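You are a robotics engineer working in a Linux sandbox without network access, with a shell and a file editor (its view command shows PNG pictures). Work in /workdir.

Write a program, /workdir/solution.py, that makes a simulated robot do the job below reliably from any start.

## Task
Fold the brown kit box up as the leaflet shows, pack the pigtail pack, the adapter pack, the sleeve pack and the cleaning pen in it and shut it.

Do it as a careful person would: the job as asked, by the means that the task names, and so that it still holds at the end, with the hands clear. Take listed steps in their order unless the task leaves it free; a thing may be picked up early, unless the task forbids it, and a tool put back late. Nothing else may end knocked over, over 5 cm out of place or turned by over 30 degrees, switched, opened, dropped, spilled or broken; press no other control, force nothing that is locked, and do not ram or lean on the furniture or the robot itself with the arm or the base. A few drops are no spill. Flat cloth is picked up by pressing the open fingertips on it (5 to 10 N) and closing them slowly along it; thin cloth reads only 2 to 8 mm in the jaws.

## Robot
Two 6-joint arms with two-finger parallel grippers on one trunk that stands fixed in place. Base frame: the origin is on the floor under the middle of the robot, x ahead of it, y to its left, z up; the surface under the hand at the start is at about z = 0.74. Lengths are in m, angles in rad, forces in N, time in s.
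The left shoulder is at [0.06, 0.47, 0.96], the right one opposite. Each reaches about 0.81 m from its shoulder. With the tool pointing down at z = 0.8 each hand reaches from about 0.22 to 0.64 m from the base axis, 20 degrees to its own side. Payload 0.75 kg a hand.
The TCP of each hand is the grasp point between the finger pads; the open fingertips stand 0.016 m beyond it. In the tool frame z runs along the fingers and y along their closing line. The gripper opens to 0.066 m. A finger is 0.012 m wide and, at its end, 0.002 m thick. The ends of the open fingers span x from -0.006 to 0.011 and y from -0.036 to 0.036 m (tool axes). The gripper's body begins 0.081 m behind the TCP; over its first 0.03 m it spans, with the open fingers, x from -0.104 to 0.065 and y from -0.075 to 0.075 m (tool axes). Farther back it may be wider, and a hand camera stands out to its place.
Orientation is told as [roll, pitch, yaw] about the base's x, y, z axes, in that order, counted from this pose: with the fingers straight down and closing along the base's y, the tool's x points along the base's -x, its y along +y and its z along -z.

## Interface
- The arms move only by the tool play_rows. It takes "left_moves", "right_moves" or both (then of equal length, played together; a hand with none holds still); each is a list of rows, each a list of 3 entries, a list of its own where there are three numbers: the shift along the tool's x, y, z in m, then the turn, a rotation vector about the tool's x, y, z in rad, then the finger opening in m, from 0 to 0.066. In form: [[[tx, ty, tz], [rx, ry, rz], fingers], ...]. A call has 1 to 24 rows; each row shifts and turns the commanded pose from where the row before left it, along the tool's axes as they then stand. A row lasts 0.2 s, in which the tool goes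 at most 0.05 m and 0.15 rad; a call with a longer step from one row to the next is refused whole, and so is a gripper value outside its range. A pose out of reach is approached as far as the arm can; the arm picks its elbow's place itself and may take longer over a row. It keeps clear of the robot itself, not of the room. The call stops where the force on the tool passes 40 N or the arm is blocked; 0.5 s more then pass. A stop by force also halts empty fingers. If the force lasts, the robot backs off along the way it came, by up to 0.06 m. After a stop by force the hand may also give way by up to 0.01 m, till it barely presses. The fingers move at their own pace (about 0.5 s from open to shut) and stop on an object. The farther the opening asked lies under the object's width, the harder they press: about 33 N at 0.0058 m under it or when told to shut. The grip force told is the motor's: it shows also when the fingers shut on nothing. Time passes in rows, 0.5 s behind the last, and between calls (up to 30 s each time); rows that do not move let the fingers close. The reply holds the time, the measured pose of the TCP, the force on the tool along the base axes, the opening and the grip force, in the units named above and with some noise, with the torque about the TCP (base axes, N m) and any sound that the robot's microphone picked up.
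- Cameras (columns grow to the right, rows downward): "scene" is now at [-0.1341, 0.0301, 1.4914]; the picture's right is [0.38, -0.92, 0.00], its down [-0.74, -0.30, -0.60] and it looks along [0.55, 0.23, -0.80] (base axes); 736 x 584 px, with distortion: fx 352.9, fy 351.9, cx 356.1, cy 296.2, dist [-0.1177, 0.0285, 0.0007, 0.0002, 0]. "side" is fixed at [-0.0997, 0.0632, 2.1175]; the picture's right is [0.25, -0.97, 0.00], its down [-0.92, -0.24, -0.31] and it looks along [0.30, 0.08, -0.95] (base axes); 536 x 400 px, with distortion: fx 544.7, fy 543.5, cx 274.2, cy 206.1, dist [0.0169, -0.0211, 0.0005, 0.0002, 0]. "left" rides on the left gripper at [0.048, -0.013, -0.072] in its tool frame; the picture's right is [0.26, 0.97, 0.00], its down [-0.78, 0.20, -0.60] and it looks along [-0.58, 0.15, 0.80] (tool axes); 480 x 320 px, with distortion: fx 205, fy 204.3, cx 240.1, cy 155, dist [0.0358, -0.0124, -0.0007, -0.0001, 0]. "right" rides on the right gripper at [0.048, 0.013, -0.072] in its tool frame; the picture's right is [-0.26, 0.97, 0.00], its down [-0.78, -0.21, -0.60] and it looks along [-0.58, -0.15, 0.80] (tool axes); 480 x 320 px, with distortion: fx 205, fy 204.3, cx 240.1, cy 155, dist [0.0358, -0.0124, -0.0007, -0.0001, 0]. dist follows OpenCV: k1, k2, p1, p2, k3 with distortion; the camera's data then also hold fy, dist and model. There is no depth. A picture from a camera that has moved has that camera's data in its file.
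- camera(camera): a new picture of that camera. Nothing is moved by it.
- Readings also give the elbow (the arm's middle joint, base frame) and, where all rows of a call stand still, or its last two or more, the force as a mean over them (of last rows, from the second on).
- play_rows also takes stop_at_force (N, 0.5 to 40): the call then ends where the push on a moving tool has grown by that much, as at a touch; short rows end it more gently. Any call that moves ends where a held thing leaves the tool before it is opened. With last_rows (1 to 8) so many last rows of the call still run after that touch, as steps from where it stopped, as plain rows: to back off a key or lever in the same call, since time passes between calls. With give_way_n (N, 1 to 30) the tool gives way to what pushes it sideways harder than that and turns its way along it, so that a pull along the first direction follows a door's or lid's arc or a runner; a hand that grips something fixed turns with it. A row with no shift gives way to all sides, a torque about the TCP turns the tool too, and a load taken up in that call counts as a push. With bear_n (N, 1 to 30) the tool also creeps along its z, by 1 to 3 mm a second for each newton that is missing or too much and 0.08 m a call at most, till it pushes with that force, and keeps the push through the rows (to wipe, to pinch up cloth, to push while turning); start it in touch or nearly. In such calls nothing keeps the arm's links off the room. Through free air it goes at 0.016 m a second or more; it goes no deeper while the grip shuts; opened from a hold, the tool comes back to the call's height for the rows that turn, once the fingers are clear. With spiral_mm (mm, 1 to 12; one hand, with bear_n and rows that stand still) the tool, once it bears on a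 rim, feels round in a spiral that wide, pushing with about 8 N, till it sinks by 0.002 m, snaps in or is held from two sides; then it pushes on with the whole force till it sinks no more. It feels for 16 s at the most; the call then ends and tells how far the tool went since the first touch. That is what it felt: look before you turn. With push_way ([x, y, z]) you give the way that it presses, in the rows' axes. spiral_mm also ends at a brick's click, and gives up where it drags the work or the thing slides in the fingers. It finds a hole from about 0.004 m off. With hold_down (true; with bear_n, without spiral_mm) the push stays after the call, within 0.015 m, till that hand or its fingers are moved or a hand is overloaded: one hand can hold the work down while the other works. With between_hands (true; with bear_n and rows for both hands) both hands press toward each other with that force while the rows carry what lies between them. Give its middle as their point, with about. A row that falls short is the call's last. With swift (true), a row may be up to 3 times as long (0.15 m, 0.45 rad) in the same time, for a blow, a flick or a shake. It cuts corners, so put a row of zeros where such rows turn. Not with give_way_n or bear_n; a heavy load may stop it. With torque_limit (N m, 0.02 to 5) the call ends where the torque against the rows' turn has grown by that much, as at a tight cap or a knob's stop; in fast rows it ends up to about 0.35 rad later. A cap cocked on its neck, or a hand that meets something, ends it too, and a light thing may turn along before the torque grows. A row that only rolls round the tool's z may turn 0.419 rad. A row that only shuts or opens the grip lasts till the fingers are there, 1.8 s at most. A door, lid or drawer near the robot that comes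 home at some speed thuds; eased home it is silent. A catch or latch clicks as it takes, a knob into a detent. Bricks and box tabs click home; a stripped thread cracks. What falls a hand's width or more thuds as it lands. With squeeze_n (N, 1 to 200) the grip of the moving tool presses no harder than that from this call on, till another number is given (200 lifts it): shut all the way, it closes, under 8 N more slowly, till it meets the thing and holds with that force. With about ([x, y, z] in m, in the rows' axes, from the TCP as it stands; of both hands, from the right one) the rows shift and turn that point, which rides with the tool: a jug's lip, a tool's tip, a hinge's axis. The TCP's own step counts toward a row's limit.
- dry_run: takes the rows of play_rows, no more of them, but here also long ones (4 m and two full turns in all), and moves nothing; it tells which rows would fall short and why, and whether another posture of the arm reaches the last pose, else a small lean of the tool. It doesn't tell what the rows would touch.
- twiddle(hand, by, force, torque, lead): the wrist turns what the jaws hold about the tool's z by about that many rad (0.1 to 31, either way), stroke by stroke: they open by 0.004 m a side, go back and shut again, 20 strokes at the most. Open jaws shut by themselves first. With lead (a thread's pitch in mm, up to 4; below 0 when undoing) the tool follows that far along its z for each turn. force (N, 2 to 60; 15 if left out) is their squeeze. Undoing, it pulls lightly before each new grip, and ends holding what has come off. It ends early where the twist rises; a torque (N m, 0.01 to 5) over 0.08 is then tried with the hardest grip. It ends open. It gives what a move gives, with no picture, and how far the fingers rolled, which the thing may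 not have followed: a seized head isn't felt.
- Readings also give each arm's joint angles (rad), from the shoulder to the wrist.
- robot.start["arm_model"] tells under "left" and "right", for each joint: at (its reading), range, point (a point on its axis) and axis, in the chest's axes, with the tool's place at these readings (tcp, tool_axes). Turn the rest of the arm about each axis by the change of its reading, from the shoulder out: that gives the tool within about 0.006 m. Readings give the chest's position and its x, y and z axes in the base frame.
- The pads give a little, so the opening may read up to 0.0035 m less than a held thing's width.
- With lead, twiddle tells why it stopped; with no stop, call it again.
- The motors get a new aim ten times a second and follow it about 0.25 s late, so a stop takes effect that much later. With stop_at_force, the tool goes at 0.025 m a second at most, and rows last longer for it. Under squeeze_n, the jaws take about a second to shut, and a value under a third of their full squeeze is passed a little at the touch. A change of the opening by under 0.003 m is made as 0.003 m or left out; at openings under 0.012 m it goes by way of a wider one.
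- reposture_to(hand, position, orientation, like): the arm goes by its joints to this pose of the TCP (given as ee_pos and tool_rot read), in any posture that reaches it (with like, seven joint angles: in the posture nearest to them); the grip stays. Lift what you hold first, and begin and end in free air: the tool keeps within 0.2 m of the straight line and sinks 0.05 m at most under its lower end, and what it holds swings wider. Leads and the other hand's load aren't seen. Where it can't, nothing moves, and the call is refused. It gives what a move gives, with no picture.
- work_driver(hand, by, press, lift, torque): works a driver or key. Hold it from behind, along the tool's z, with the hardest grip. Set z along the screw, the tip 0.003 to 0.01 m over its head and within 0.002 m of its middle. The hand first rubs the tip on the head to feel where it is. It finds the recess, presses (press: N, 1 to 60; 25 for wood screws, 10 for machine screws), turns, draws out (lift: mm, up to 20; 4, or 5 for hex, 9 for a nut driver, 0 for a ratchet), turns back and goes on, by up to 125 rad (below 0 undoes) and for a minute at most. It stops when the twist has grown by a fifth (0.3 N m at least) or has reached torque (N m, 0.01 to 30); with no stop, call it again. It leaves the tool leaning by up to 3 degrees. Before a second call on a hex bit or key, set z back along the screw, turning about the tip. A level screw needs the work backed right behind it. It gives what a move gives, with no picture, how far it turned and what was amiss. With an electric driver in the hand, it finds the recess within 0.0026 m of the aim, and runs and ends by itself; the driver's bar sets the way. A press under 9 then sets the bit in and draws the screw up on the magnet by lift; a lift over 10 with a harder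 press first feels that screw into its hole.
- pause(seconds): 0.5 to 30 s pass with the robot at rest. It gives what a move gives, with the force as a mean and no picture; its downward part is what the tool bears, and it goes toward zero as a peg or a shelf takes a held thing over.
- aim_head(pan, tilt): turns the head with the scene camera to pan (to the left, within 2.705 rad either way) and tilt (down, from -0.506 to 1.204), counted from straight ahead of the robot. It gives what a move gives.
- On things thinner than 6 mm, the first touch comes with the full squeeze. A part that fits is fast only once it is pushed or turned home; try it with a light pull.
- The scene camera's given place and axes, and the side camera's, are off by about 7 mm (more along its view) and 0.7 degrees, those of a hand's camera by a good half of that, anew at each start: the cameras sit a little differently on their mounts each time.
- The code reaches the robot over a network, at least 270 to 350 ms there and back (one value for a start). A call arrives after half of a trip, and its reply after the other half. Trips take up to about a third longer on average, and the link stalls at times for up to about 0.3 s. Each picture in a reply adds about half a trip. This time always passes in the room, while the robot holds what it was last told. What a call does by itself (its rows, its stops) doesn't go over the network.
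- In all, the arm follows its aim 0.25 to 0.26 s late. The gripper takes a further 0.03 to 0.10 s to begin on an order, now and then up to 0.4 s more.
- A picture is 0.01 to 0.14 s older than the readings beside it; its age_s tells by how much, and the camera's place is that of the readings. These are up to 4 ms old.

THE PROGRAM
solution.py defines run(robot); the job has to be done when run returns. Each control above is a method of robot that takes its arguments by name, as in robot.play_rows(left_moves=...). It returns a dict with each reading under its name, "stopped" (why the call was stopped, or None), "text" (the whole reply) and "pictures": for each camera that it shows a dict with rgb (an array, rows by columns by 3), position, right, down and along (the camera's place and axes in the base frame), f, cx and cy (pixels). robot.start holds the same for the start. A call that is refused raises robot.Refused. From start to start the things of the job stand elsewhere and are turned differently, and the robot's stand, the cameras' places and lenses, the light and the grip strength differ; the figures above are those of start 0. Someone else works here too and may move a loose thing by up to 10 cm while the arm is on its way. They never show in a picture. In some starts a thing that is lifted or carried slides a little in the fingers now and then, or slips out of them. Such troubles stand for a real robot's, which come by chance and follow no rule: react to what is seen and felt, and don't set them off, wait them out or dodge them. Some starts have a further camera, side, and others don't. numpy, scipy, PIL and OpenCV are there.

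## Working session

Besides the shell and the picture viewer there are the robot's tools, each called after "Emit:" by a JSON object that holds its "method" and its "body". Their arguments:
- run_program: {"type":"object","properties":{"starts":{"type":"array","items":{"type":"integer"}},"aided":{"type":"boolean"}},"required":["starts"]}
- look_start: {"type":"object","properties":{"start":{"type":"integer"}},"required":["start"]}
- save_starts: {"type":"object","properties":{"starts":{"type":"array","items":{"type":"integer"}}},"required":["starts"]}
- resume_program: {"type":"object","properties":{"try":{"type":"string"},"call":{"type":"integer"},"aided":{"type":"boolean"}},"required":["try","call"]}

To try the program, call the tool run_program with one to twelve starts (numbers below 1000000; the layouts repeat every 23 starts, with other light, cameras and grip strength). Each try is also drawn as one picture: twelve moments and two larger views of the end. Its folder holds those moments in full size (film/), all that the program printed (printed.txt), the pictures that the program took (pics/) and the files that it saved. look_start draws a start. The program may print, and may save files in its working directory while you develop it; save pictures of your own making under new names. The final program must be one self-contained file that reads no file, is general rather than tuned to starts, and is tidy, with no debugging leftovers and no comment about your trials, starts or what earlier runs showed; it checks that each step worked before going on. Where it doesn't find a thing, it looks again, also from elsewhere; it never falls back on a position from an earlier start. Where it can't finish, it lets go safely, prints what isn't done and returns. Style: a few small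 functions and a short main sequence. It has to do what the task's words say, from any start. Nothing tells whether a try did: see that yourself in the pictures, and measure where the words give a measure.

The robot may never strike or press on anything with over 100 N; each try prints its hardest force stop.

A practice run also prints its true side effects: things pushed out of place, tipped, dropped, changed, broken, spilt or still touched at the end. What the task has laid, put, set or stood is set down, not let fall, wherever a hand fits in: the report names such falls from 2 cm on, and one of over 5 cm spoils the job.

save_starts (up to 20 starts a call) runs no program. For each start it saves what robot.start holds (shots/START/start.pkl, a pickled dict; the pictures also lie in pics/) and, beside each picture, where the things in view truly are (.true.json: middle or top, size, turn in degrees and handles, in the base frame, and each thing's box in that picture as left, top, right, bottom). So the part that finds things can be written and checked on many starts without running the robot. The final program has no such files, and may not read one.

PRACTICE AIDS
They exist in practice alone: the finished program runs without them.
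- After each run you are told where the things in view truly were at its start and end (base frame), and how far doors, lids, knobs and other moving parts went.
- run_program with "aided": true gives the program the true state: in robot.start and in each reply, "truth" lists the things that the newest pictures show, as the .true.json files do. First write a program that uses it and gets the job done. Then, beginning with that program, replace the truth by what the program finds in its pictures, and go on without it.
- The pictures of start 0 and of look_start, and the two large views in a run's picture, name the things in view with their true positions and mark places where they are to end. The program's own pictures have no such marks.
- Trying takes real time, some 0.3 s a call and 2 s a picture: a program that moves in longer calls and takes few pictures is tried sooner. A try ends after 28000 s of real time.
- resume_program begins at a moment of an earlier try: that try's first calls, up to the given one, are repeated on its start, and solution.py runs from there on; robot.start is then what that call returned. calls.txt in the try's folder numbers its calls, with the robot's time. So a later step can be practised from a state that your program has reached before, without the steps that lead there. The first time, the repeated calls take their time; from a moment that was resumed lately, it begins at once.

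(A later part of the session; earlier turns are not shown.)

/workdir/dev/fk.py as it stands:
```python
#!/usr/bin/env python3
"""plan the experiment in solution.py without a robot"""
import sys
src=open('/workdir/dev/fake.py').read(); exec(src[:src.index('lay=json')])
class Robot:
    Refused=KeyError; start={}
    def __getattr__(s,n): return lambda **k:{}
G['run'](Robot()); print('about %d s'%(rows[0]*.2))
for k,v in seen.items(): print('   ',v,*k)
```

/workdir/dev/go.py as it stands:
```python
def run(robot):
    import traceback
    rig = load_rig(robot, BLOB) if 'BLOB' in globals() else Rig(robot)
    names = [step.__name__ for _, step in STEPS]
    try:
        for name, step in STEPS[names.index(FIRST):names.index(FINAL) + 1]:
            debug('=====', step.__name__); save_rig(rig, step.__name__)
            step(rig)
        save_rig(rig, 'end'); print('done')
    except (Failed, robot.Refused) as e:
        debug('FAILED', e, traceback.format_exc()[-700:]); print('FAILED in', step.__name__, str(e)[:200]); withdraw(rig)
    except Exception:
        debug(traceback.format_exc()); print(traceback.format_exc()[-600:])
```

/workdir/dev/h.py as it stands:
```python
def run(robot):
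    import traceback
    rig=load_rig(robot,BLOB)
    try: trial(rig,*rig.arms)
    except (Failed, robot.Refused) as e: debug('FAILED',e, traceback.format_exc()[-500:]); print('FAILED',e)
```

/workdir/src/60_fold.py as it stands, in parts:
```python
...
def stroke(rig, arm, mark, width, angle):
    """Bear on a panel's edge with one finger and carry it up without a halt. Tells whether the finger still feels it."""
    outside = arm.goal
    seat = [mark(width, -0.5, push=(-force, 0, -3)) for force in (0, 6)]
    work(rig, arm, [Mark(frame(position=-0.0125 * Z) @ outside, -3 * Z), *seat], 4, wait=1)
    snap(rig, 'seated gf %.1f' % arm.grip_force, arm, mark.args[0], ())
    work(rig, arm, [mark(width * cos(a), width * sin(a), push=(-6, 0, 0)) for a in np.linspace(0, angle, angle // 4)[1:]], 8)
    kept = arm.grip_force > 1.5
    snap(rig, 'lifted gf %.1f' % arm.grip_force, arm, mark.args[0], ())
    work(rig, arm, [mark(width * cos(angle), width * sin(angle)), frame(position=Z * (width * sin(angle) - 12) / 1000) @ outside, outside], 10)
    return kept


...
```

```bash
cd /workdir; cat src/10_geom.py src/30_view.py src/40_blank.py src/45_box.py
```

```text
from contextlib import suppress
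from functools import partial
from itertools import product
from typing import NamedTuple

import cv2
import numpy as np
from scipy.ndimage import map_coordinates
from scipy.optimize import least_squares
from scipy.spatial.transform import Rotation

TABLE = 0.74
CARD = 0.003
OPEN = 0.066
TIP = 0.017  # from the TCP to the fingertips
X, Y, Z = np.eye(3)


class Failed(Exception):
    """A step that did not work."""


# ---------------------------------------------------------------- geometry

def turn(vector):
    return cv2.Rodrigues(np.asarray(vector, float))[0]


def turn_of(rotation):
    return Rotation.from_matrix(rotation).as_rotvec()


def frame(rotation=np.eye(3), position=(0, 0, 0)):
    pose = np.eye(4)
    pose[:3, :3], pose[:3, 3] = rotation, position
    return pose


def nudge(six):
    """The pose of a rotation vector and a shift."""
    return frame(turn(six[:3]), six[3:])


def between(a, b):
    """Rotation vector and shift from pose a to pose b, in the axes of a."""
    step = np.linalg.solve(a, b)
    return np.r_[turn_of(step[:3, :3]), step[:3, 3]]


def hinge(axis, point, angle):
    rotation = turn(np.asarray(axis) * angle)
    return frame(rotation, point - rotation @ point)


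def on_table(x, y, yaw):
    return frame(turn(Z * yaw), (x, y, TABLE))


def yaw_of(pose):
    return np.arctan2(pose[1, 0], pose[0, 0])


def place(pose, points):
    return np.asarray(points) @ pose[:3, :3].T + pose[:3, 3]


def unit(v):
    return v / (np.linalg.norm(v, axis=-1, keepdims=True) + 1e-12)


def cos(degrees):
    return np.cos(np.radians(degrees))


def sin(degrees):
    return np.sin(np.radians(degrees))


def heading(degrees):
    return np.array([cos(degrees), sin(degrees), 0])


def tool(spin=0, lean=0, toward=0):
    """Fingers down, spun about the vertical, then leant so that they point toward a bearing (degrees)."""
    leaning = turn(np.cross(heading(toward), Z) * np.radians(lean))
    return leaning @ turn(Z * np.radians(spin)) @ np.diag([-1.0, 1, -1])


def tip_at(point, rotation, side=0.0):
    """The tool pose that puts the fingertips (or a point aside of them along tool y) at a point."""
    return frame(rotation, np.asarray(point) - rotation @ (0, side, TIP))


# ---------------------------------------------------------------- pictures

def camera_pose(picture):
    axes = np.transpose([picture["right"], picture["down"], picture["along"]])
    return frame(turn(turn_of(axes)), picture["position"])


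def sample(image, pixels, outside=0.0):
    return map_coordinates(image, [pixels[..., 1], pixels[..., 0]], order=1, cval=outside)


class View:
    """A picture, its camera's pose, how brown each pixel is and where the black robot hides the view."""

    def __init__(self, picture, pose, arm=None):
        self.rgb, self.pose, self.arm = picture["rgb"], pose, arm
        self.q = arm.q if arm else None
        self.focus = np.array([picture["f"], picture["fy"]])
        self.centre = np.array([picture["cx"], picture["cy"]])
        self.dist = np.array(picture["dist"], float)
        self.colour = cv2.GaussianBlur(self.rgb.astype(np.float32), (0, 0), 0.7)
        red, _, blue = self.colour.transpose(2, 0, 1)
        self.brown = (red - blue) / (red + blue + 12)
        self.red = np.ascontiguousarray(red)
        light = self.colour.max(2)
        dark = ((light < 0.4 * np.percentile(light, 85)) & (self.brown < 0.2) | (light < 22)).astype(np.uint8)
        dark = cv2.morphologyEx(dark, cv2.MORPH_OPEN, np.ones((5, 5), np.uint8))
        self.hidden = cv2.dilate(dark, np.ones((5, 5), np.uint8)).astype(np.float32)

    def project(self, points, pose=None):
        pose = self.pose if pose is None else pose
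        local = (points - pose[:3, 3]) @ pose[:3, :3]
        flat = local[..., :2] / np.maximum(local[..., 2:], 1e-3)
        r2 = np.minimum((flat ** 2).sum(-1, keepdims=True), 3)
        tangential = 2 * flat * (flat @ self.dist[[3, 2]])[..., None] + r2 * self.dist[[3, 2]]
        return (flat * (1 + self.dist[0] * r2 + self.dist[1] * r2 ** 2) + tangential) * self.focus + self.centre


def peak(response, offsets, least):
    """For each row of responses: whether it has a clear peak, and at which offset."""
    k = np.clip(response.argmax(1), 1, len(offsets) - 2)
    before, top, after = (response[np.arange(len(k)), k + i] for i in (-1, 0, 1))
    finer = np.clip((before - after) / np.minimum(2 * (before - 2 * top + after), -1e-6), -1, 1)
    clear = (top > least) & (np.minimum(before, after) > 0) & (top >= np.maximum(before, after))
    return clear, offsets[k] + finer * (offsets[1] - offsets[0])


# ---------------------------------------------------------------- the flat blank

# Half of the blank's outline in mm: x across the box, y from the front wall to the lid, from the floor's middle.
OUTLINE = np.array([(0, -201.5), (34, -201.5), (34, -204.3), (68, -204.3), (68, -201.5), (87, -201.5), (89, -147),
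                    (133, -147), (143, -127), (143, -88), (144.7, -88), (144.7, 88), (143, 88), (143, 127),
                    (133, 147), (93, 147), (88.5, 150), (98, 154), (108, 162), (118, 175), (130.5, 200),
                    (130.5, 295), (88, 308), (84, 316), (72, 362.5), (0, 362.5)]) / 1000
OUTLINE = np.vstack([OUTLINE, OUTLINE[-2:0:-1] * (-1, 1)])
FINGER_CORNERS = np.array([(0.006, -0.0335, TIP), (0.006, 0.0335, TIP)])


def along_outline(corners, gap=0.004):
    """Points on a polygon's sides, and the sides' outward normals."""
    points, normals = [], []
    for a, b in zip(corners, np.roll(corners, -1, 0)):
        way = unit(b - a)
        for s in np.arange(0.003, np.linalg.norm(b - a) - 0.0025, gap):
            points.append((*(a + s * way), 0))
            normals.append((way[1], -way[0], 0))
    return np.array(points), np.array(normals)


RIM, RIM_OUT = along_outline(OUTLINE)
CUTS = np.array([(s * 0.093, t * y, CARD, 1, 0, 0) for s in (1, -1) for t in (1, -1) for y in np.arange(0.094, 0.142, 0.004)]
                + [(s * x, -0.0846, CARD, 0, 1, 0) for s in (1, -1) for x in np.arange(0.036, 0.066, 0.0025)])


def cross_lines(view, pose, points, normals):
    """Where edge points show, the unit normals of the edges there, and the pixels in a mm across them."""
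    pixels = view.project(points, pose)
    way = unit(view.project(points + np.cross(Z, normals) / 1000, pose) - pixels)
    across = way[:, ::-1] * (1, -1)
    scale = ((view.project(points + normals / 1000, pose) - pixels) * across).sum(1)
    return pixels, across * np.sign(scale)[:, None], np.abs(scale)


def match_rim(view, pose, reach):
    """Points of the blank's rim, where they truly show, and their normals; pose is the camera's over the blank."""
    points = RIM + Z * 0.0025
    pixels, across, _ = cross_lines(view, pose, points, RIM_OUT)
    offsets = np.arange(-reach, reach + 0.1, 0.5)
    line, side = pixels[:, None] + offsets[:, None] * across[:, None], 1.5 * across[:, None]
    step = sample(view.brown, line - side) - sample(view.brown, line + side)
    step[sample(view.hidden, line - side, 1) + sample(view.hidden, line + side, 1) > 0] = 0
    clear, offset = peak(step, offsets, 0.06)
    return np.c_[points, pixels + offset[:, None] * across, across][clear]


def match_cuts(view, pose, reach):
    """The same for the slits and slots, which show as dark lines."""
    pixels, across, scale = cross_lines(view, pose, CUTS[:, :3], CUTS[:, 3:])
    offsets = np.arange(-reach, reach + 0.1, 0.5)
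    line = pixels[:, None] + offsets[:, None] * across[:, None]
    near, far = ((width[:, None] * across)[:, None] for width in (1.2 * scale, 2 * scale + 2))
    middle = sum(sample(view.red, line + k * near) for k in (-1, 0, 1)) / 3
    dip = 1 - middle / (np.minimum(sample(view.red, line - far), sample(view.red, line + far)) + 1)
    dip[sample(view.hidden, line - far, 1) + sample(view.hidden, line + far, 1) > 0] = 0
    clear, offset = peak(dip, offsets, 0.1)
    return np.c_[CUTS[:, :3], pixels + offset[:, None] * across, across][clear]


def misses(view, pose, matches):
    return ((view.project(matches[:, :3], pose) - matches[:, 3:5]) * matches[:, 5:]).sum(1)


def rim_score(view, pose):
    inner, outer = (view.project(RIM[::3] + k * RIM_OUT[::3], pose) for k in (-0.007, 0.007))
    seen = sample(view.hidden, inner, 1) + sample(view.hidden, outer, 1) == 0
    return (np.clip(sample(view.brown, inner) - sample(view.brown, outer), -0.15, 0.15) * seen).sum()


def fit_camera(view, pose, reaches):
    """The camera's pose over the flat blank, how well each part of it is known, and the number of points that fit."""
    first = pose
    for reach in reaches:
        matches = np.vstack([match_rim(view, pose, reach), match_cuts(view, pose, reach)])
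        done = between(first, pose)
        fit = least_squares(lambda x: np.r_[misses(view, pose @ nudge(x), matches), 20 * (x + done)], np.zeros(6),
                            loss="soft_l1" if reach > 5 else "cauchy", f_scale=max(reach / 6, 0.5))
        pose = pose @ nudge(fit.x)
    return pose, fit.jac.T @ fit.jac, int((np.abs(fit.fun[:-6]) < 1).sum())


def finger_corners(views):
    """The pixels of the open fingertips' corners: the fingers are what is dark in all of a hand's pictures."""
    light = np.max([view.rgb.mean(2) for view in views], 0).astype(np.float32)
    light = cv2.resize(light, None, fx=4, fy=4, interpolation=cv2.INTER_CUBIC)
    found = []
    for corner in FINGER_CORNERS:
        origin = (4 * views[0].project(corner, views[0].arm.mount)).astype(int) - 130
        window = light[origin[1]:origin[1] + 260, origin[0]:origin[0] + 260]
        low, high = np.percentile(window, [2, 60])
        dark = cv2.morphologyEx((window < 0.6 * low + 0.4 * high).astype(np.uint8), cv2.MORPH_OPEN, np.ones((3, 3)))
        pixels = (np.argwhere(dark)[:, ::-1] + origin + 0.5) / 4 - 0.5
        found.append(pixels[np.argmax(pixels @ (-0.6 * np.sign(corner[1]), -0.8))])
    return np.array(found)


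def calibrate(rig, head, views):
    """Fit the joints' offsets, the cameras' mounts and the blank's place to pictures of the blank. Tells whether they fit."""
    tips = {arm: finger_corners([v for v in views if v.arm is arm]) for arm in rig.arms}
    first = {arm: next(v for v in views if v.arm is arm) for arm in rig.arms}
    spread = np.r_[[1] * 3, [0.012] * 3, 0.005, 0.005, 0.01, np.tile(np.r_[[0.05] * 6, [0.006] * 3, 0.002, 0.002, 0.005], 2)]

    def unpack(x):
        parts = {arm: (p[:6], arm.mount @ nudge(p[6:])) for arm, p in zip(rig.arms, x[9:].reshape(2, 12))}
        return rig.box @ frame(turn(Z * x[2]), (x[0], x[1], 0)), nudge(x[3:9]), parts

    def cameras(x):
        box, head_error, parts = unpack(x)
        poses = [head.pose @ head_error] + [v.arm.chain(v.q + parts[v.arm][0])[0] @ parts[v.arm][1] for v in views]
        return [np.linalg.solve(box, pose) for pose in poses]

    def residuals(x):
        parts = unpack(x)[2]
        return np.concatenate([weight @ between(pose, camera) for (pose, weight), camera in zip(fits, cameras(x))]
                              + [2 * (first[a].project(FINGER_CORNERS, parts[a][1]) - tips[a]).ravel() for a in rig.arms]
                              + [x / spread])

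    x = np.zeros(len(spread))
    turns = [nudge(np.radians([a, b, c, 0, 0, 0])) for a in np.arange(-9, 9.1, 1.5) for b in np.arange(-9, 9.1, 1.5) for c in range(-8, 9, 4)]
    for attempt in range(3):
        fits, counts = [], []
        for view, pose in zip([head] + views, cameras(x)):
            if attempt == 0 and view.arm:
                pose = max((pose @ t for t in turns), key=lambda p: rim_score(view, p))
            pose, information, count = fit_camera(view, pose, (12, 8, 5, 3, 2) if attempt < 2 else (5, 3, 2))
            play = np.repeat([0.005, 0.0015] if view.arm else [0.0005, 0.0005], 3)
            fits.append((pose, np.linalg.inv(np.linalg.cholesky(np.linalg.inv(information) + np.diag(play ** 2)))))
            counts.append(count)
        fit = least_squares(residuals, x, x_scale=np.minimum(spread, 0.02), loss="cauchy" if attempt else "soft_l1", f_scale=2.5, max_nfev=25)
        x = fit.x
        debug("calibration", counts, "rms", np.sqrt(np.mean(fit.fun ** 2)).round(2), np.abs(fit.fun).max().round(1))
    debug(x[3:9].round(4), x[9:].reshape(2, 12).round(4))
    if min(np.median([n for n, v in zip(counts[1:], views) if v.arm is arm]) for arm in rig.arms) < 80:
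        return False
    rig.box, rig.head_error, parts = unpack(x)
    for arm, (offset, mount) in parts.items():
        arm.offset, arm.mount = offset, mount
    return True


# ---------------------------------------------------------------- the box as it is folded

def both(half):
    return half + [(-x, y) for x, y in half[::-1]]


def flat_panels():
    """Each panel's parent, a point of its hinge, the bearing in which it lies from there and its corners, in mm."""
    panels = {
        "floor": (None, (0, 0), 0, both([(91.5, -91.5), (91.5, 91.5)])),
        "front wall": ("floor", (0, -91.5), -90, both([(91.5, -144.5), (91.5, -91.5)])),
        "wall top": ("front wall", (0, -144.5), -90, both([(87, -151.4), (88, -144.5)])),
        "inner wall": ("wall top", (0, -151.4), -90, both([(87, -201.5), (87, -151.4)])),
        "back wall": ("floor", (0, 91.6), 90, both([(91.5, 91.5), (91.5, 144.5)])),
        "lid": ("back wall", (0, 144.5), 90, both([(87.3, 144.5), (87.3, 318.3)])),
        "flap": ("lid", (0, 318.3), 90, both([(84, 318.3), (72, 362.5)]))}
    ear = np.array([(94.5, 88), (143, 88), (143, 127), (133, 147), (94.5, 147)])
    wing = np.array([(87.3, 150), (98, 154), (108, 162), (118, 175), (130.5, 200), (130.5, 295), (87.3, 308)])
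    for name, s in (("near", -1), ("far", 1)):
        corners = np.array([(91.5, -88), (144.7, -88), (144.7, 88), (91.5, 88)])
        panels[name + " side"] = ("floor", (91.5 * s, 0), 90 - 90 * s, corners * (s, 1))
        panels[name + " front ear"] = (name + " side", (118 * s, -88.2), -90, ear * (s, -1))
        panels[name + " back ear"] = (name + " side", (118 * s, 88.2), 90, ear * (s, 1))
        panels[name + " wing"] = ("lid", (87.3 * s, 245), 90 - 90 * s, wing * (s, 1))
    return panels


def slab(corners):
    """A panel's corners on both faces, and pairs of points along its rims, each a small step apart."""
    rim = [(a + s * unit(b - a), a + (s + 1) * unit(b - a)) for a, b in zip(np.array(corners), np.roll(corners, -1, 0))
           for s in np.arange(3, np.linalg.norm(b - a) - 2.5, 4)]
    return [np.vstack([np.insert(np.array(points, float), 2, z, axis=-1) for z in (0, 3)]) / 1000 for points in (corners, rim)]


PANELS = flat_panels()
SLABS = {name: slab(panel[3]) for name, panel in PANELS.items()}


def panel_poses(box, folds):
    """Where each panel is, given the folds' angles in degrees."""
    poses = {}
    for name, (parent, point, bearing, _) in PANELS.items():
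        poses[name] = poses.get(parent, box) @ hinge(heading(bearing - 90), np.r_[point, 1.5] / 1000, np.radians(folds.get(name, 0)))
    return poses


def draw_box(view, box, folds):
    """The pixels that the box covers."""
    mask, poses = np.zeros(view.brown.shape, np.uint8), panel_poses(box, folds)
    for name, (corners, _) in SLABS.items():
        cv2.fillConvexPoly(mask, cv2.convexHull((16 * view.project(place(poses[name], corners))).astype(np.int32)), 1, shift=4)
    return mask.astype(np.float32)


def match_outline(view, box, folds, reach):
    """For each panel, the points of it on the box's outline, where they truly show, and the outline's normals there."""
    mask, poses, offsets, matches = draw_box(view, box, folds), panel_poses(box, folds), np.arange(-reach, reach + 0.1, 0.5), {}
    for name, (corners, rim) in SLABS.items():
        pixels, ahead = view.project(place(poses[name], rim)).transpose(1, 0, 2)
        across = unit(ahead - pixels)[:, ::-1] * (1, -1)
        hull = view.project(place(poses[name], corners))
        across *= np.sign(((pixels - hull.mean(0)) * across).sum(1, keepdims=True))
        outermost = ((hull - pixels[:, None]) * across[:, None]).sum(2).max(1) < 0.1
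        free = outermost & (sample(mask, pixels + 2.5 * across, 1) + sample(mask, pixels + 5 * across, 1) == 0)
        line, side = pixels[:, None] + offsets[:, None] * across[:, None], 1.5 * across[:, None]
        step = sample(view.brown, line - side) - sample(view.brown, line + side)
        step[sample(view.hidden, line - side, 1) + sample(view.hidden, line + side, 1) > 0] = 0
        clear, offset = peak(step, offsets, 0.06)
        matches[name] = np.c_[rim[:, 0], pixels + offset[:, None] * across, across][free & clear]
    return matches


def fit_box(views, box, folds, loose, reaches=(10, 6, 3, 2)):
    """Fit the box's place and the loose folds to its outline; also tells how many points of the outline fit."""
    def unpack(x):
        return box @ frame(turn(Z * x[2]), (x[0], x[1], 0)), {**folds, **{n: folds.get(n, 0) + a for n, a in zip(loose, x[3:])}}

    def residuals(x):
        poses = panel_poses(*unpack(x))
        return np.concatenate([misses(view, np.linalg.solve(poses[name], view.pose), found)
                               for view, match in zip(views, matches) for name, found in match.items() if len(found)] + [x / spread])

    spread = np.r_[0.02, 0.02, 0.1, [10] * len(loose)]
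    x = np.zeros(len(spread))
    for reach in reaches:
        matches = [match_outline(view, *unpack(x), reach) for view in views]
        fit = least_squares(residuals, x, x_scale=spread, loss="soft_l1" if reach > 5 else "cauchy", f_scale=max(reach / 6, 0.5))
        x = fit.x
    return *unpack(x), int((np.abs(fit.fun[:-len(x)]) < 1).sum())


def table_grid(cell):
    """Points on the table, x down the rows and y along the columns."""
    x, y = np.meshgrid(np.arange(-0.1, 0.8, cell), np.arange(-0.6, 0.8, cell), indexing="ij")
    return np.stack([x, y, np.full_like(x, TABLE)], -1)


def search_box(view, box, folds, turns):
    """Search the whole table for a brown patch of the shape that the box has near a pose, turned by one of some angles."""
    cell, size, eye = 0.004, 105, view.pose[:3, 3]
    grid = table_grid(cell)
    pixels = view.project(grid)
    seen = sample(view.hidden, pixels, 1) == 0
    brown = sample(view.brown, pixels)
    brown = np.where(seen, np.clip((brown - np.median(brown[seen])) / 0.12, 0, 1) - 0.5, 0).astype(np.float32)
    found = []
    for angle in np.radians(turns):
        turned, shape = box @ frame(turn(Z * angle)), np.zeros((2 * size + 1,) * 2, np.float32)
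        for name, pose in panel_poses(turned, folds).items():
            corners = place(pose, SLABS[name][0]) - eye
            cells = (eye + corners * (TABLE - eye[2]) / corners[:, 2:] - box[:3, 3]) / cell + size
            cv2.fillConvexPoly(shape, cv2.convexHull(cells[:, 1::-1].round().astype(np.int32)), 1)
        score = cv2.filter2D(brown, -1, 2 * shape - cv2.dilate(shape, np.ones((9, 9))), borderType=cv2.BORDER_CONSTANT)
        found.append((score.max(), frame(turned[:3, :3], grid[np.unravel_index(score.argmax(), score.shape)])))
    return max(found, key=lambda guess: guess[0])[1]


def locate(rig, *loose, turns=range(-24, 25, 3)):
    """Look where the box is, and how some loose folds stand. Tells how far its middle is from where it was thought to be."""
    view, before = rig.look(), rig.box
    fits = [fit_box([view], guess, rig.folds, loose) for guess in (before, search_box(view, before, rig.folds, turns))]
    box, folds, count = max(fits, key=lambda fit: fit[2])
    debug("located", box[:2, 3].round(3), np.degrees(yaw_of(box)).round(1), {n: round(folds[n]) for n in loose}, [fit[2] for fit in fits], truth_box(rig))
    if count < 40:
        raise Failed("the box is not in sight")
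    rig.box, rig.folds = box, folds
    return np.linalg.norm(box[:3, 3] - before[:3, 3])
```

```bash
cd /workdir; cat src/50_survey.py src/55_items.py src/58_room.py
```

```text
# ---------------------------------------------------------------- survey

def parked(arm):
    side = 1 if arm.name == "left" else -1
    return frame(tool(-30 * side), (0.26, 0.36 * side, 1.08))


def park(rig):
    for arm in rig.arms:
        arm.grip = OPEN
    rig.move({arm: [parked(arm)] for arm in rig.arms})


def survey_poses(arm, box):
    """Tool poses from which a hand sees much of the blank."""
    x = np.clip(box[0, 3], 0.33, 0.38)
    if arm.name == "left":
        y = np.clip(box[1, 3], 0.1, 0.22)
        spots = [(-0.06, 0.1, 0.93, 0, 10, 180), (-0.07, -0.04, 0.87, 0, 0, 0), (0, 0.04, 0.85, -80, 0, 0),
                 (0.01, -0.02, 0.85, -100, 15, 180), (0, -0.03, 0.88, 20, 25, -90), (0.02, -0.06, 0.86, 75, 20, -60)]
    else:
        y = np.clip(box[1, 3], 0.0, 0.14)
        spots = [(-0.06, -0.12, 0.93, 20, 10, 120), (-0.07, -0.09, 0.87, 0, 15, 70), (0, -0.2, 0.86, 80, 5, 90),
                 (0, -0.14, 0.83, 100, 25, 70), (0.01, -0.1, 0.87, 40, 25, 110), (0.01, -0.08, 0.86, -60, 30, 65)]
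    return [frame(tool(*spot[3:]), (x + spot[0], y + spot[1], spot[2])) for spot in spots]


def find_blank(rig):
    """Look for the blank and the leaflet, if need be with the head turned elsewhere."""
    for pan, tilt in ((0.1, 0.95), (0.35, 0.85), (-0.15, 1.05)):
        rig.note(rig.robot.aim_head(pan=pan, tilt=tilt))
        with suppress(Failed):
            locate(rig, turns=range(-70, 71, 2))
            view = rig.look()
            rig.leaflet = find_leaflet(view)
            return view
    raise Failed("the blank or the leaflet was not found")


def survey(rig):
    """Find the blank and calibrate both arms on it; it has to lie still meanwhile."""
    park(rig)
    for _ in range(3):
        head, views = find_blank(rig), []
        for arm in rig.arms:
            for pose in survey_poses(arm, rig.box):
                rig.go(arm, pose, wait=1)
                views.append(rig.look(arm))
            rig.go(arm, frame(tool(), parked(arm)[:3, 3] * (1, 0.7, 0.95)), parked(arm))
        keep("survey", (head, views, rig.box, rig.arms))
        if locate(rig) < 0.003 and calibrate(rig, head, views):
            return find_blank(rig)
    raise Failed("the arms could not be calibrated")


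# ---------------------------------------------------------------- the leaflet

# The middles of its drawings in mm, to the right of the board's middle and up from its foot.
DRAWINGS = np.array([(-152, 219), (-53, 226), (47, 225), (149, 224), (-151, 144), (-51, 136), (45, 135), (145, 136),
                     (-153, 51), (-27, 50), (124, 43)])


def on_board(points):
    """Points of the slanting board in the frame of its foot, whose x runs backward."""
    return np.asarray(points) @ np.array([(0, -1, 0), (0.5, 0, 0.866)]) / 1000


def find_leaflet(view):
    """The pose of the leaflet's foot, from the pattern of its drawings."""
    pattern = on_board(DRAWINGS[:, None] + [(0, 0), (-50, 0), (50, 0), (0, 43), (0, -41)])
    brown = cv2.GaussianBlur(view.brown, (0, 0), 1.5)
    best, score = np.array([0.5, 0.3, 0]), 0
    for shift, turning, count in ((0.015, 0.06, 22), (0.004, 0.015, 5)):
        steps = np.arange(-count, count + 1)
        spots, yaws = best[:2] + shift * np.stack(np.meshgrid(steps, steps), -1).reshape(-1, 2), best[2] + turning * steps
        for yaw in yaws:
            pixels = view.project(place(on_table(0, 0, yaw), pattern) + np.insert(spots, 2, 0, 1)[:, None, None])
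            found = sample(brown, pixels)
            rise = np.clip((found[..., :1] - found[..., 1:]) / 0.1, -1, 1)
            scores = ((rise.min(2) + rise.mean(2)) * (sample(view.hidden, pixels[:, :, 0], 1) == 0)).sum(1) / 2
            if scores.max() > score:
                best, score = np.r_[spots[scores.argmax()], yaw], scores.max()
    debug("leaflet", best.round(3), round(score, 1))
    if score < 4:
        raise Failed("the leaflet is not in sight")
    return on_table(*best)


def clutter(rig, view):
    """The pixels that the box and the leaflet cover."""
    mask = draw_box(view, rig.box, rig.folds)
    corners = [(x, y, z) for y in (-0.21, 0.21) for x, z in ((0, 0), (0.15, 0), (0.15, 0.26))]
    cv2.fillConvexPoly(mask, cv2.convexHull(np.clip(view.project(place(rig.leaflet, corners)), -9999, 9999).astype(np.int32)), 1)
    return cv2.dilate(mask, np.ones((5, 5)))


# ---------------------------------------------------------------- the things to pack

# Length, width and height in mm; of the pen, its blue body.
ITEMS = {"cleaning pen": (62, 18, 18), "adapter pack": (60, 42, 22), "pigtail pack": (75, 48, 20), "sleeve pack": (70, 34, 18)}
CELL = 0.002


class Plan:
    """A picture redrawn as from above at the height of the packs' tops, its colours counted from the table's."""

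    def __init__(self, view, masked):
        self.grid, self.eye = table_grid(CELL) + 0.02 * Z, view.pose[:3, 3]
        pixels = view.project(self.grid)
        colour = np.dstack([sample(view.colour[..., k], pixels) for k in range(3)])
        seen = sample(masked, pixels, 1) == 0
        bare = colour[seen & (colour.min(2) > 45) & (np.linalg.norm(self.grid[..., :2] - (0.4, -0.1), axis=2) < 0.25)]
        table = np.median(bare, 0) if len(bare) else np.full(3, 128.0)
        grey = np.ptp(np.log((colour + 12) / (table + 12)), axis=2) < 0.2
        robot = (grey & (colour.sum(2) < 0.55 * table.sum()) | (colour.max(2) < 25)).astype(np.uint8)
        seen &= cv2.dilate(cv2.morphologyEx(robot, cv2.MORPH_OPEN, np.ones((9, 9))), np.ones((3, 3))) == 0
        table = cv2.medianBlur(np.where((seen & grey)[..., None], colour, table).astype(np.uint8), 61)
        self.shade = np.log((colour + 12) / (table + 12.0)).transpose(2, 0, 1)
        red, green, blue = self.shade
        tints = (blue - np.maximum(red + 0.1, green), green - np.maximum(red, blue),
                 np.minimum(green - blue - 1.2 * (red - green), 3 * (red - green) + 0.1), np.minimum(self.shade.min(0), 0.2 - np.ptp(self.shade, axis=0)))
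        self.tint = {name: np.clip(tint / 0.1 - 0.5, 0, 1) * seen for name, tint in zip(ITEMS, tints)}
        self.thing = np.max([*self.tint.values(), np.clip(self.shade.max(0) / 0.1 - 0.5, 0, 1) * seen], 0)
        self.bare, self.seen = (np.abs(self.shade).max(0) < 0.12) * seen, seen * 1.0

    def at(self, image, points):
        return sample(image, (points - self.grid[0, 0, :2])[..., ::-1] / CELL)

    def block(self, name, poses):
        """For an item at each x, y and yaw: points round its top, the same round its outline, and the normals there."""
        length, width, height = np.divide(ITEMS[name], 1000)
        rim, out = along_outline(np.array([(-1, -1), (1, -1), (1, 1), (-1, 1)]) * (length / 2, width / 2), 0.007)
        axes = np.stack([np.cos(poses[:, 2:]), np.sin(poses[:, 2:])], -1)
        rim, out = (v[:, :1] * axes + v[:, 1:2] * axes[..., ::-1] * (-1, 1) for v in (rim, out))
        top, sink = poses[:, None, :2] + rim, (self.eye[:2] - poses[:, None, :2]) * height / (self.eye[2] - TABLE)
        return top, top + sink * ((sink * out).sum(2, keepdims=True) > 0), out

    def contrast(self, points, out):
        inner, outer = points - 0.0025 * out, points + 0.0025 * out
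        step = np.max([np.abs(self.at(shade, inner) - self.at(shade, outer)) for shade in self.shade], 0)
        return np.where(self.at(self.seen, inner) * self.at(self.seen, outer) > 0.9, np.tanh(step / 0.3), 0.3).mean(1)

    def fit(self, name, point):
        """How well the item fits near a point, and its x, y and yaw there."""
        best = np.r_[point, 0]
        for shift, turning, count in ((0.004, np.pi / 15, 5), (0.0015, 0.06, 2), (0.0006, 0.02, 2)):
            shifts, turns = shift * np.arange(-count, count + 1), turning * np.arange(-1.5 * count, 1.5 * count + 1)
            poses = best + np.stack(np.meshgrid(shifts, shifts, turns), -1).reshape(-1, 3)
            top, outline, out = self.block(name, poses)
            filled = self.at(self.thing + (1 - self.seen) / 2, np.hstack([top - 0.003 * out, top - 0.009 * out])).mean(1)
            around = self.at(self.bare + (1 - self.seen) / 2 - self.thing, outline + 0.008 * out).mean(1)
            scores = (self.contrast(top, out) + self.contrast(outline, out)) * (0.5 + filled) * (2 + around) / 9
            k = scores.argmax()
            best = poses[k]
        hue = self.at(self.tint[name], np.vstack([top[k] - 0.003 * out[k], top[k] - 0.009 * out[k], outline[k] - 0.003 * out[k]])).mean()
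        return scores[k] * np.tanh(hue / (0.3 if name == "sleeve pack" else 0.06)), best

    def find(self, names):
        """The x, y and yaw of those of the named items that show."""
        found, free = {}, np.linalg.norm(self.grid[..., :2] - (0.42, -0.1), axis=2) < 0.36
        for name in names:
            lure = self.thing * np.tanh(cv2.GaussianBlur(self.tint[name], (0, 0), 10) / 0.03)
            heat = (cv2.GaussianBlur(lure, (0, 0), 7) - cv2.GaussianBlur(lure, (0, 0), 20)) * free
            peaks = np.argwhere((heat == cv2.dilate(heat, np.ones((15, 15)))) & (heat > 0.04))
            fits = sorted((self.fit(name, self.grid[x, y, :2]) for x, y in sorted(peaks, key=lambda cell: -heat[tuple(cell)])[:6]), key=lambda fit: -fit[0])
            fits = [fit for fit in fits if all(np.linalg.norm(fit[1][:2] - other[:2]) > 0.025 for other in found.values())]
            debug('  ', name[:3], [(round(float(f[0]), 2), f[1].round(3)) for f in fits[:2]])
            if fits and fits[0][0] > 0.3:
                found[name] = fits[0][1]
                free &= np.linalg.norm(self.grid[..., :2] - found[name][:2], axis=2) > 0.035
        return found


# ---------------------------------------------------------------- room to work in

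def off_leaflet(rig, points):
    """How far points are in front of the leaflet or beside it."""
    behind, aside, up = np.moveaxis(place(np.linalg.inv(rig.leaflet), points), -1, 0)
    return np.maximum(0.577 * up - behind, np.abs(aside) - 0.21)


def room(rig, arm, poses, grip=OPEN):
    """For tool poses, how far the arm is from the end of its reach and the hand from the robot's platform and the leaflet."""
    hand = np.array([(x, s * y, z) for s in (-1, 1) for x, y, z in (
        (0, grip / 2 + 0.002, TIP), (0, grip / 2 + 0.031, -0.033), (0.03, grip / 2 + 0.037, -0.06), (-0.03, grip / 2 + 0.037, -0.06),
        (0, 0.08, -0.08), (0.065, 0.03, -0.08), (-0.104, 0.03, -0.08))])
    points = hand @ np.swapaxes(poses[..., :3, :3], -1, -2) + poses[..., None, :3, 3]
    platform = np.maximum(points[..., 0] - 0.168, points[..., 2] - 0.85)
    reach = 0.594 - np.linalg.norm(poses[..., :3, 3] - 0.2 * poses[..., :3, 2] - arm.points[1], axis=-1)
    return np.minimum(reach, np.minimum(platform, off_leaflet(rig, points) - 0.005).min(-1))


def reaching(rig, arm, points, *wanted):
    """A wanted attitude, or else the most upright one, in which the shut fingertips reach some points from above; or None."""
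    for rotation in (*wanted, *(tool(spin, lean, spin) for lean in (0, 15, -15, 25, 35, 45) for spin in (0, 25, -25, 50, -50))):
        poses = np.array([tip_at(point + up * Z, rotation) for point in points for up in (0, 0.08)])
        if room(rig, arm, poses, 0).min() > 0 and all(arm.posture(pose) is not None for pose in poses):
            return rotation
    return None


def off_item(name, pose, points):
    """How far points are from an item, seen from above."""
    length, width, _ = ITEMS[name]
    local = np.abs(place(np.linalg.inv(on_table(*pose)), points)[..., :2])
    return (local - (length / 2000 + 0.02 * (name == "cleaning pen"), width / 2000)).max(-1)


def off_items(rig, points, but=None):
    return np.min([np.ones(points.shape[:-1])] + [off_item(name, pose, points) for name, pose in rig.items.items() if name != but], 0)


def station(rig, x, y, *hands):
    """The pose for the box nearest to x, y in which it is clear of the leaflet and each hand has room at its pose on the box."""
    shifts = np.array(list(product(np.arange(-0.08, 0.081, 0.005), np.arange(-0.2, 0.061, 0.01), [0])))
    card = np.vstack([place(pose, SLABS[name][0][:len(PANELS[name][3])]) for name, pose in panel_poses(np.eye(4), rig.folds).items()])
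    best = (np.inf, None)
    for yaw in np.radians(np.arange(-20, 51, 5)):
        poses = np.tile(on_table(x, y, yaw), (len(shifts), 1, 1))
        poses[:, :3, 3] += shifts
        margin = np.min([off_leaflet(rig, card @ poses[0, :3, :3].T + poses[:, None, :3, 3]).min(1) - 0.003]
                        + [room(rig, arm, poses @ pose, grip) for arm, pose, grip in hands], 0)
        cost = np.linalg.norm(shifts, axis=1) + 0.15 * (abs(yaw) + abs(yaw - yaw_of(rig.box)) / 2) - 10 * np.minimum(margin, 0)
        best = min(best, (cost.min(), poses[cost.argmin()], margin[cost.argmin()]), key=lambda found: found[0])
    debug("station", x, y, best[1][:2, 3], np.degrees(yaw_of(best[1])).round(), round(best[2], 3))
    return best[1]
```

```bash
cd /workdir; cat mk.py | head -80; ./mk.py lock_front shut 085; python3 dev/fk.py | tail -3
```

```text
#!/usr/bin/env python3
"""mk.py [first [final [run]]]: a development build of solution.py that runs these steps, from the run's saved state; mk.py final: the clean build;
mk.py dev/eN.py run step: an experiment from a saved state"""
import sys,glob,base64,zlib,pickle,re
a=sys.argv[1:]
def records(f):
    out=[]; f=open(f,'rb')
    try:
        while 1: out.append(pickle.load(f))
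    except EOFError: return out
def blob(run,step):
    d=glob.glob('/workdir/runs/%s*'%run)[0]
    if step[0].isdigit():
        saved=[pickle.load(open(f,'rb')) for f in glob.glob(d+'/*.pkl') if not f.endswith(('moves.pkl','looks.pkl','survey.pkl'))]
        m=[m for m in records(d+'/moves.pkl') if m['t']<=float(step)+.05][-1]; t=m['t']
        saved=sorted((r for r in saved if r['rest']['reply']['time_s']<=t),key=lambda r:r['rest']['reply']['time_s'])
        r=saved[-1] if saved else pickle.loads(zlib.decompress(base64.b64decode(re.search(r"BLOB='(.*)'",open(d+'/solution.py').read()).group(1))))
        r['rest'].update(m.get('rest') or dict(box=m['box'],folds=records(d+'/looks.pkl')[-1]['folds'])); r['rest']['reply']['time_s']=t
        for arm in r['arms']:
            s=m['arms'][arm['name']]; arm.update({k:v for k,v in s.items() if k!='pose'})
            if 'bend' not in s: arm['width']=arm['grip']=float(re.search(arm['name']+'_grip_width: (.*)',m['text']).group(1))
    else: r=pickle.load(open(f'{d}/{step}.pkl','rb'))
    r['rest']['heard']=''; t=r['rest']['reply']['time_s']; r['rest']['reply']['pictures']={}
    print(d.split('/')[-1],[l.strip() for l in open(d+'/calls.txt') if ' %s s'%t in l][:2])
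    return '\nBLOB=%r\n'%base64.b64encode(zlib.compress(pickle.dumps(r))).decode()
if a[:1]==['final']:
    s=''.join(open(f).read() for f in sorted(glob.glob('/workdir/src/[1-8]*.py')))
    s=re.sub(r'(?m)^( *)return snap\(.*\n',r'\1return\n',s)
    s=re.sub(r'(?m)^ *(snap|debug|keep|log|log_look|things|save_rig)\(.*\n','',s)
else:
    s=''.join(open(f).read() for f in sorted(glob.glob('/workdir/src/[0-8]*.py')))
    open('/workdir/dev/core.py','w').write(s)
    if a and a[0].endswith('.py'):
        s+=blob(a[1],a[2])+open('/workdir/dev/h.py').read()+open(a[0]).read()
    else:
        s+='\nFIRST,FINAL=%r,%r\n'%((a+['survey'])[0],a[1] if len(a)>1 else 'shut')+(blob(a[2],a[0]) if len(a)>2 else '')+open('/workdir/dev/go.py').read()
open('/workdir/solution.py','w').write(s); compile(s,'s','exec')
085_start12 ['170 323.5 s play_rows']

FAILED in pack 'pictures'
about 157 s
```

Emit:
{"method": "resume_program", "body": {"try": "085_start12", "call": 170, "aided": true}}

```text
start 12: the program ran to its end; ended at 506 s after 99 calls; force stops 0; side effects: none; picture: runs/089_start12/film.png
truly, at the start (base frame, m): brown kit box middle [0.375, 0.16, 0.741], turned 11.0 degrees; pigtail pack middle [0.317, -0.119, 0.75], turned 172.0 degrees; brown kit box inside top [0.375, 0.162, 0.743], turned 11.0 degrees; adapter pack middle [0.568, -0.152, 0.751], turned 118.0 degrees; sleeve pack middle [0.394, -0.238, 0.749], turned 94.0 degrees; cleaning pen middle [0.237, -0.176, 0.749], turned -106.0 degrees; brown kit box left side middle [0.259, 0.137, 0.741], turned to 0.0 degrees (shut 90.0, open 0.0); brown kit box left front ear middle [0.282, 0.021, 0.741], turned to -0.0 degrees (shut 90.0, open 0.0); brown kit box inner wall middle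 [0.41, -0.014, 0.741], turned to -0.0 degrees (shut 90.0, open 0.0); brown kit box front wall middle [0.398, 0.044, 0.741], turned to -0.0 degrees (shut 90.0, open 0.0); brown kit box wall top middle [0.404, 0.015, 0.741], turned to -0.0 degrees (shut 90.0, open 0.0); brown kit box left back ear middle [0.236, 0.252, 0.741], turned to 0.0 degrees (shut 90.0, open 0.0); brown kit box back wall middle [0.352, 0.276, 0.741], turned to -0.0 degrees (shut 90.0, open 0.0); brown kit box right side middle [0.491, 0.183, 0.741], turned to 0.0 degrees (shut 90.0, open 0.0); brown kit box right front ear middle [0.514, 0.068, 0.741], turned to -0.0 degrees (shut 90.0, open 0.0); brown kit box right back ear middle [0.468, 0.298, 0.741], turned to 0.0 degrees (shut 90.0, open 0.0)
truly, at the end (base frame, m): brown kit box middle [0.36, 0.19, 0.742], turned 0.0 degrees; pigtail pack middle [0.317, -0.119, 0.75], turned 172.0 degrees; brown kit box inside top [0.36, 0.192, 0.743], turned 0.0 degrees; adapter pack middle [0.568, -0.152, 0.751], turned 118.0 degrees; sleeve pack middle [0.394, -0.238, 0.749], turned 94.0 degrees; cleaning pen middle [0.237, -0.176, 0.749], turned -106.0 degrees; brown kit box left back ear middle [0.283, 0.278, 0.779], turned to 92.5 degrees (shut 90.0, open 0.0); brown kit box left lid wing middle [0.255, 0.426, 0.742], turned to 0.1 degrees (shut 90.0, open 0.0); brown kit box left side middle [0.257, 0.191, 0.765], turned to 62.4 degrees (shut 90.0, open 0.0); brown kit box back wall middle [0.361, 0.308, 0.742], turned to -0.0 degrees (shut 90.0, open 0.0); brown kit box lid middle [0.362, 0.421, 0.741], turned to 0.0 degrees (shut 90.0, open 0.0); brown kit box right back ear middle [0.439, 0.275, 0.778], turned to 94.7 degrees (shut 90.0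, open 0.0); brown kit box lid flap middle [0.363, 0.53, 0.742], turned to 0.0 degrees (shut 90.0, open 0.0); brown kit box right lid wing middle [0.47, 0.424, 0.742], turned to 0.1 degrees (shut 90.0, open 0.0); brown kit box left front ear middle [0.279, 0.089, 0.777], turned to 61.5 degrees (shut 90.0, open 0.0); brown kit box right side middle [0.464, 0.189, 0.765], turned to 62.7 degrees (shut 90.0, open 0.0)
truly, parts that move: brown kit box left side turns from 90 (shut) to 0 (open) degrees: 0 at the start, 0 to 71.1 on the way, 62.4 at the end; brown kit box left front ear turns from 90 (shut) to 0 (open) degrees: -0 at the start, -0 to 67.9 on the way, 61.5 at the end; brown kit box inner wall turns from 90 (shut) to 0 (open) degrees: -0 at the start, -0 to 44.5 on the way, 18 at the end; brown kit box front wall turns from 90 (shut) to 0 (open) degrees: -0 at the start, -0.1 to 46.2 on the way, 19.6 at the end; brown kit box wall top turns from 90 (shut) to 0 (open) degrees: -0 at the start, -0 to 87.7 on the way, 38.2 at the end; brown kit box left back ear turns from 90 (shut) to 0 (open) degrees: 0 at the start, 0 to 92.6 on the way, 92.5 at the end; brown kit box back wall turns from 90 (shut) to 0 (open) degrees: -0 at the start, -0.1 to -0 on the way, -0 at the end; brown kit box right side turns from 90 (shut) to 0 (open) degrees: 0 at the start, 0 to 63.8 on the way, 62.7 at the end
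FAILED in lock_front the front wall could not be lifted
```

```bash
cd /workdir; dev/l 089; cat runs/089*/printed.txt | tail
```

```text
## 089_start12
===== lock_front
located [0.362 0.195] -0.3 {} [297, 298] [0.362 0.194 0] Rs=64 RBe=95 LBe=93 Ls=71 RFe=63 LFe=61
 348 seated gf 7.1 [0.362 0.193 0] [57  0 -1] [-1  0  4] F [11  0  3] w58.4 
 351 lifted gf 2.4 [0.362 0.193 0] IW=44 WT=17 [31  0 47] [-26  -1  53] F [18 -6  3] w56.9 
 354 set [0.362 0.193 0] IW=19 WT=3 [67  3 11] [11  3 16] F [-1  1  3] w56.2 
 370 under gf 0.3 [0.363 0.193 0] IW=22 WT=6 [23  4  4] [-12   4  48] F [ 4 -2  2] w56.3 
 375 root gf 1.4 [0.363 0.193 0] IW=38 WT=88 LFe=68 RFe=68 [-11 -11  24] [-46 -12  69] F [12 -3  4] w56.6 
 383 creased [0.363 0.193 0] WT=46 IW=21 RFe=64 LFe=62 [  20 -126    2] F [-2  1 29] w0.0 
 410 seated gf 3.2 [0.362 0.192 0] WT=50 FW=5 [53  1  2] [ 4  0 30] F [11 -2  1] w56.9 
 413 lifted gf 1.4 [0.362 0.192 0] WT=46 FW=39 [42 -3 31] [-7 -4 60] F [ 3  3 -8] w56.7 
located [0.362 0.194] -0.4 {} [190, 189] [0.362 0.192 0] FW=16 Ls=68
 426 seated gf 1.4 [0.362 0.192 0] WT=42 [ 44 -15   4] [ -5 -17  33] F [ 4 -2 -1] w56.3 
 429 lifted gf 1.5 [0.362 0.192 0] FW=45 LFe=64 Ls=65 [ 36 -15  31] [-13 -17  59] F [ 1  0 -8] w56.6 
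located [0.362 0.193] -0.3 {} [198, 198] [0.362 0.192 0] FW=18 LFe=62
 441 seated gf 0.1 [0.362 0.192 0] [ 44 -16   3] [ -4 -18  31] F [ 4 -2  0] w56.2 
 444 lifted gf 1.3 [0.362 0.192 0] FW=45 [ 36 -15  33] [-13 -17  62] F [ 1  0 -8] w56.6 
located [0.362 0.193] -0.3 {} [192, 192] [0.362 0.192 0] FW=19
 457 seated gf 0.3 [0.362 0.191 0] WT=39 IW=18 [ 43 -18   6] [ -5 -20  34] F [ 5 -3 -1] w56.2 
 460 lifted gf 1.0 [0.362 0.191 0] FW=45 [ 36 -16  33] [-13 -18  61] F [ 2  1 -8] w56.6 
located [0.362 0.193] -0.2 {} [198, 198] [0.362 0.191 0] FW=20
 473 seated gf 0.0 [0.362 0.191 0] FW=16 [ 44 -19   4] [ -4 -21  32] F [ 3 -2 -2] w56.2 
 476 lifted gf 0.9 [0.362 0.191 0] FW=45 [ 36 -17  33] [-13 -18  62] F [ 1  1 -8] w56.6 
located [0.362 0.193] -0.2 {} [198, 198] [0.362 0.191 0] FW=20
 488 seated gf 0.2 [0.362 0.191 0] FW=17 [ 45 -20   4] [ -4 -22  32] F [-1  1 -2] w56.2 
 492 lifted gf 0.8 [0.362 0.191 0] FW=46 Ls=62 [ 36 -17  34] [-13 -19  62] F [ 2  1 -8] w56.6 
FAILED the front wall could not be lifted Traceback (most recent call last):
  File "solution.py", line 1604, in run
    step(rig)
    ~~~~^^^^^
  File "solution.py", line 1244, in lock_front
    raise_front(rig)
    ~~~~~~~~~~~^^^^^
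  File "solution.py", line 1186, in raise_front
    lift(rig, right, "front wall", 56, tool(90), -15, lean=30, clear=36)
    ~~~~^^^^^^^^^^^^^^^^^^^^^^^^^^^^^^^^^^^^^^^^^^^^^^^^^^^^^^^^^^^^^^^^
  File "solution.py", line 1067, in lift
    raise Failed(f"the {name} could not be lifted")
<run_path>.Failed: the front wall could not be lifted
FAILED in lock_front the front wall could not be lifted
```

```bash
cd /workdir; for r in 082 083 084 085 086; do dev/l $r 'lifted\|folded\|set'; done | cut -c1-130
```

```text
## 082_start7
## 083_start7
 184 set    tip [-165.5  174.7  320. ] 1 deg edge 0.6 w 55.4 gf 0.0 F [ 4 -2  2] [0.335, 0.19] 2.0
 242 set    tip [  58.8 -130.9  323.6] 0 deg edge 0.0 w 55.6 gf 0.1 F [ 0  1 -3] [0.393, 0.193] 2.0
## 084_start7
 247 set    tip [-118.8  183.3  322.6] 66 deg edge 48.6 w 55.4 gf 0.1 F [ 4 -3  2] [0.319, 0.19] 10.0
 391 set    tip [  91.5 -102.6  323.3] 0 deg edge 0.1 w 55.6 gf 0.2 F [-1  1 -4] [0.408, 0.192] -10.0
## 085_start12
 142 lifted gf 0.1 [0.344 0.188 2] Rs=6 [ 21 -14  27] [-34 -12  34] F [ 9 -6 -5] w55.6 
 156 lifted gf 3.1 [0.344 0.188 2] Rs=42 [36  0 29] [-20   0  36] F [15 -4 -6] w56.6 
 159 set [0.344 0.187 2] Rs=18 [59  0 11] [ 4  0 16] F [-6  3  3] w55.6 
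 165 folded gf 1.4 [0.344 0.187 2] Rs=126 [-27  -3  35] [-83  -2  43] F [ 9 -4 -2] w56.2 
 214 lifted gf 5.0 [0.400 0.189 2] Ls=33 [-12   1  33] [46  1 28] F [11 -2 -5] w57.8 
 217 set [0.400 0.189 2] Ls=12 [ 7  1 18] [63  1 13] F [0 1 3] w56.2 
 223 folded gf 1.3 [0.401 0.189 1] Ls=132 [-83   5  42] [-27   5  34] F [ 8 -3  4] w56.6 
 352 lifted gf 0.0 [0.362 0.193 0] IW=4 [ 13 -18  45] [-43 -21  52] F [14 -7  1] w56.2 
 368 lifted gf 2.1 [0.362 0.193 0] IW=46 WT=16 FW=4 [23  0 46] [-33  -1  52] F [16 -6  3] w56.7 
 371 set [0.362 0.193 0] IW=21 WT=4 FW=0 [65  4 12] [ 9  4 16] F [-2  1  4] w56.2 
 389 folded gf 25.2 [0.363 0.193 0] IW=120 WT=16 LFe=69 RFe=69 [-26  -1  32] F [ 8 -4  6] w0.0 
 428 lifted gf 3.5 [0.363 0.192 0] FW=38 [45  3 35] [-4  2 64] F [ 9 -1 -1] w57.2 
 431 set [0.363 0.192 0] FW=15 [95  1 10] [46  1 38] F [1 0 2] w56.2 
## 086_start12
```

```bash
cd /workdir; sed -i 's/kept = arm.grip_force > 1.5/kept = arm.grip_force > 0.6/' src/60_fold.py; ./mk.py lock_front shut 085
```

```text
085_start12 ['170 323.5 s play_rows']
```

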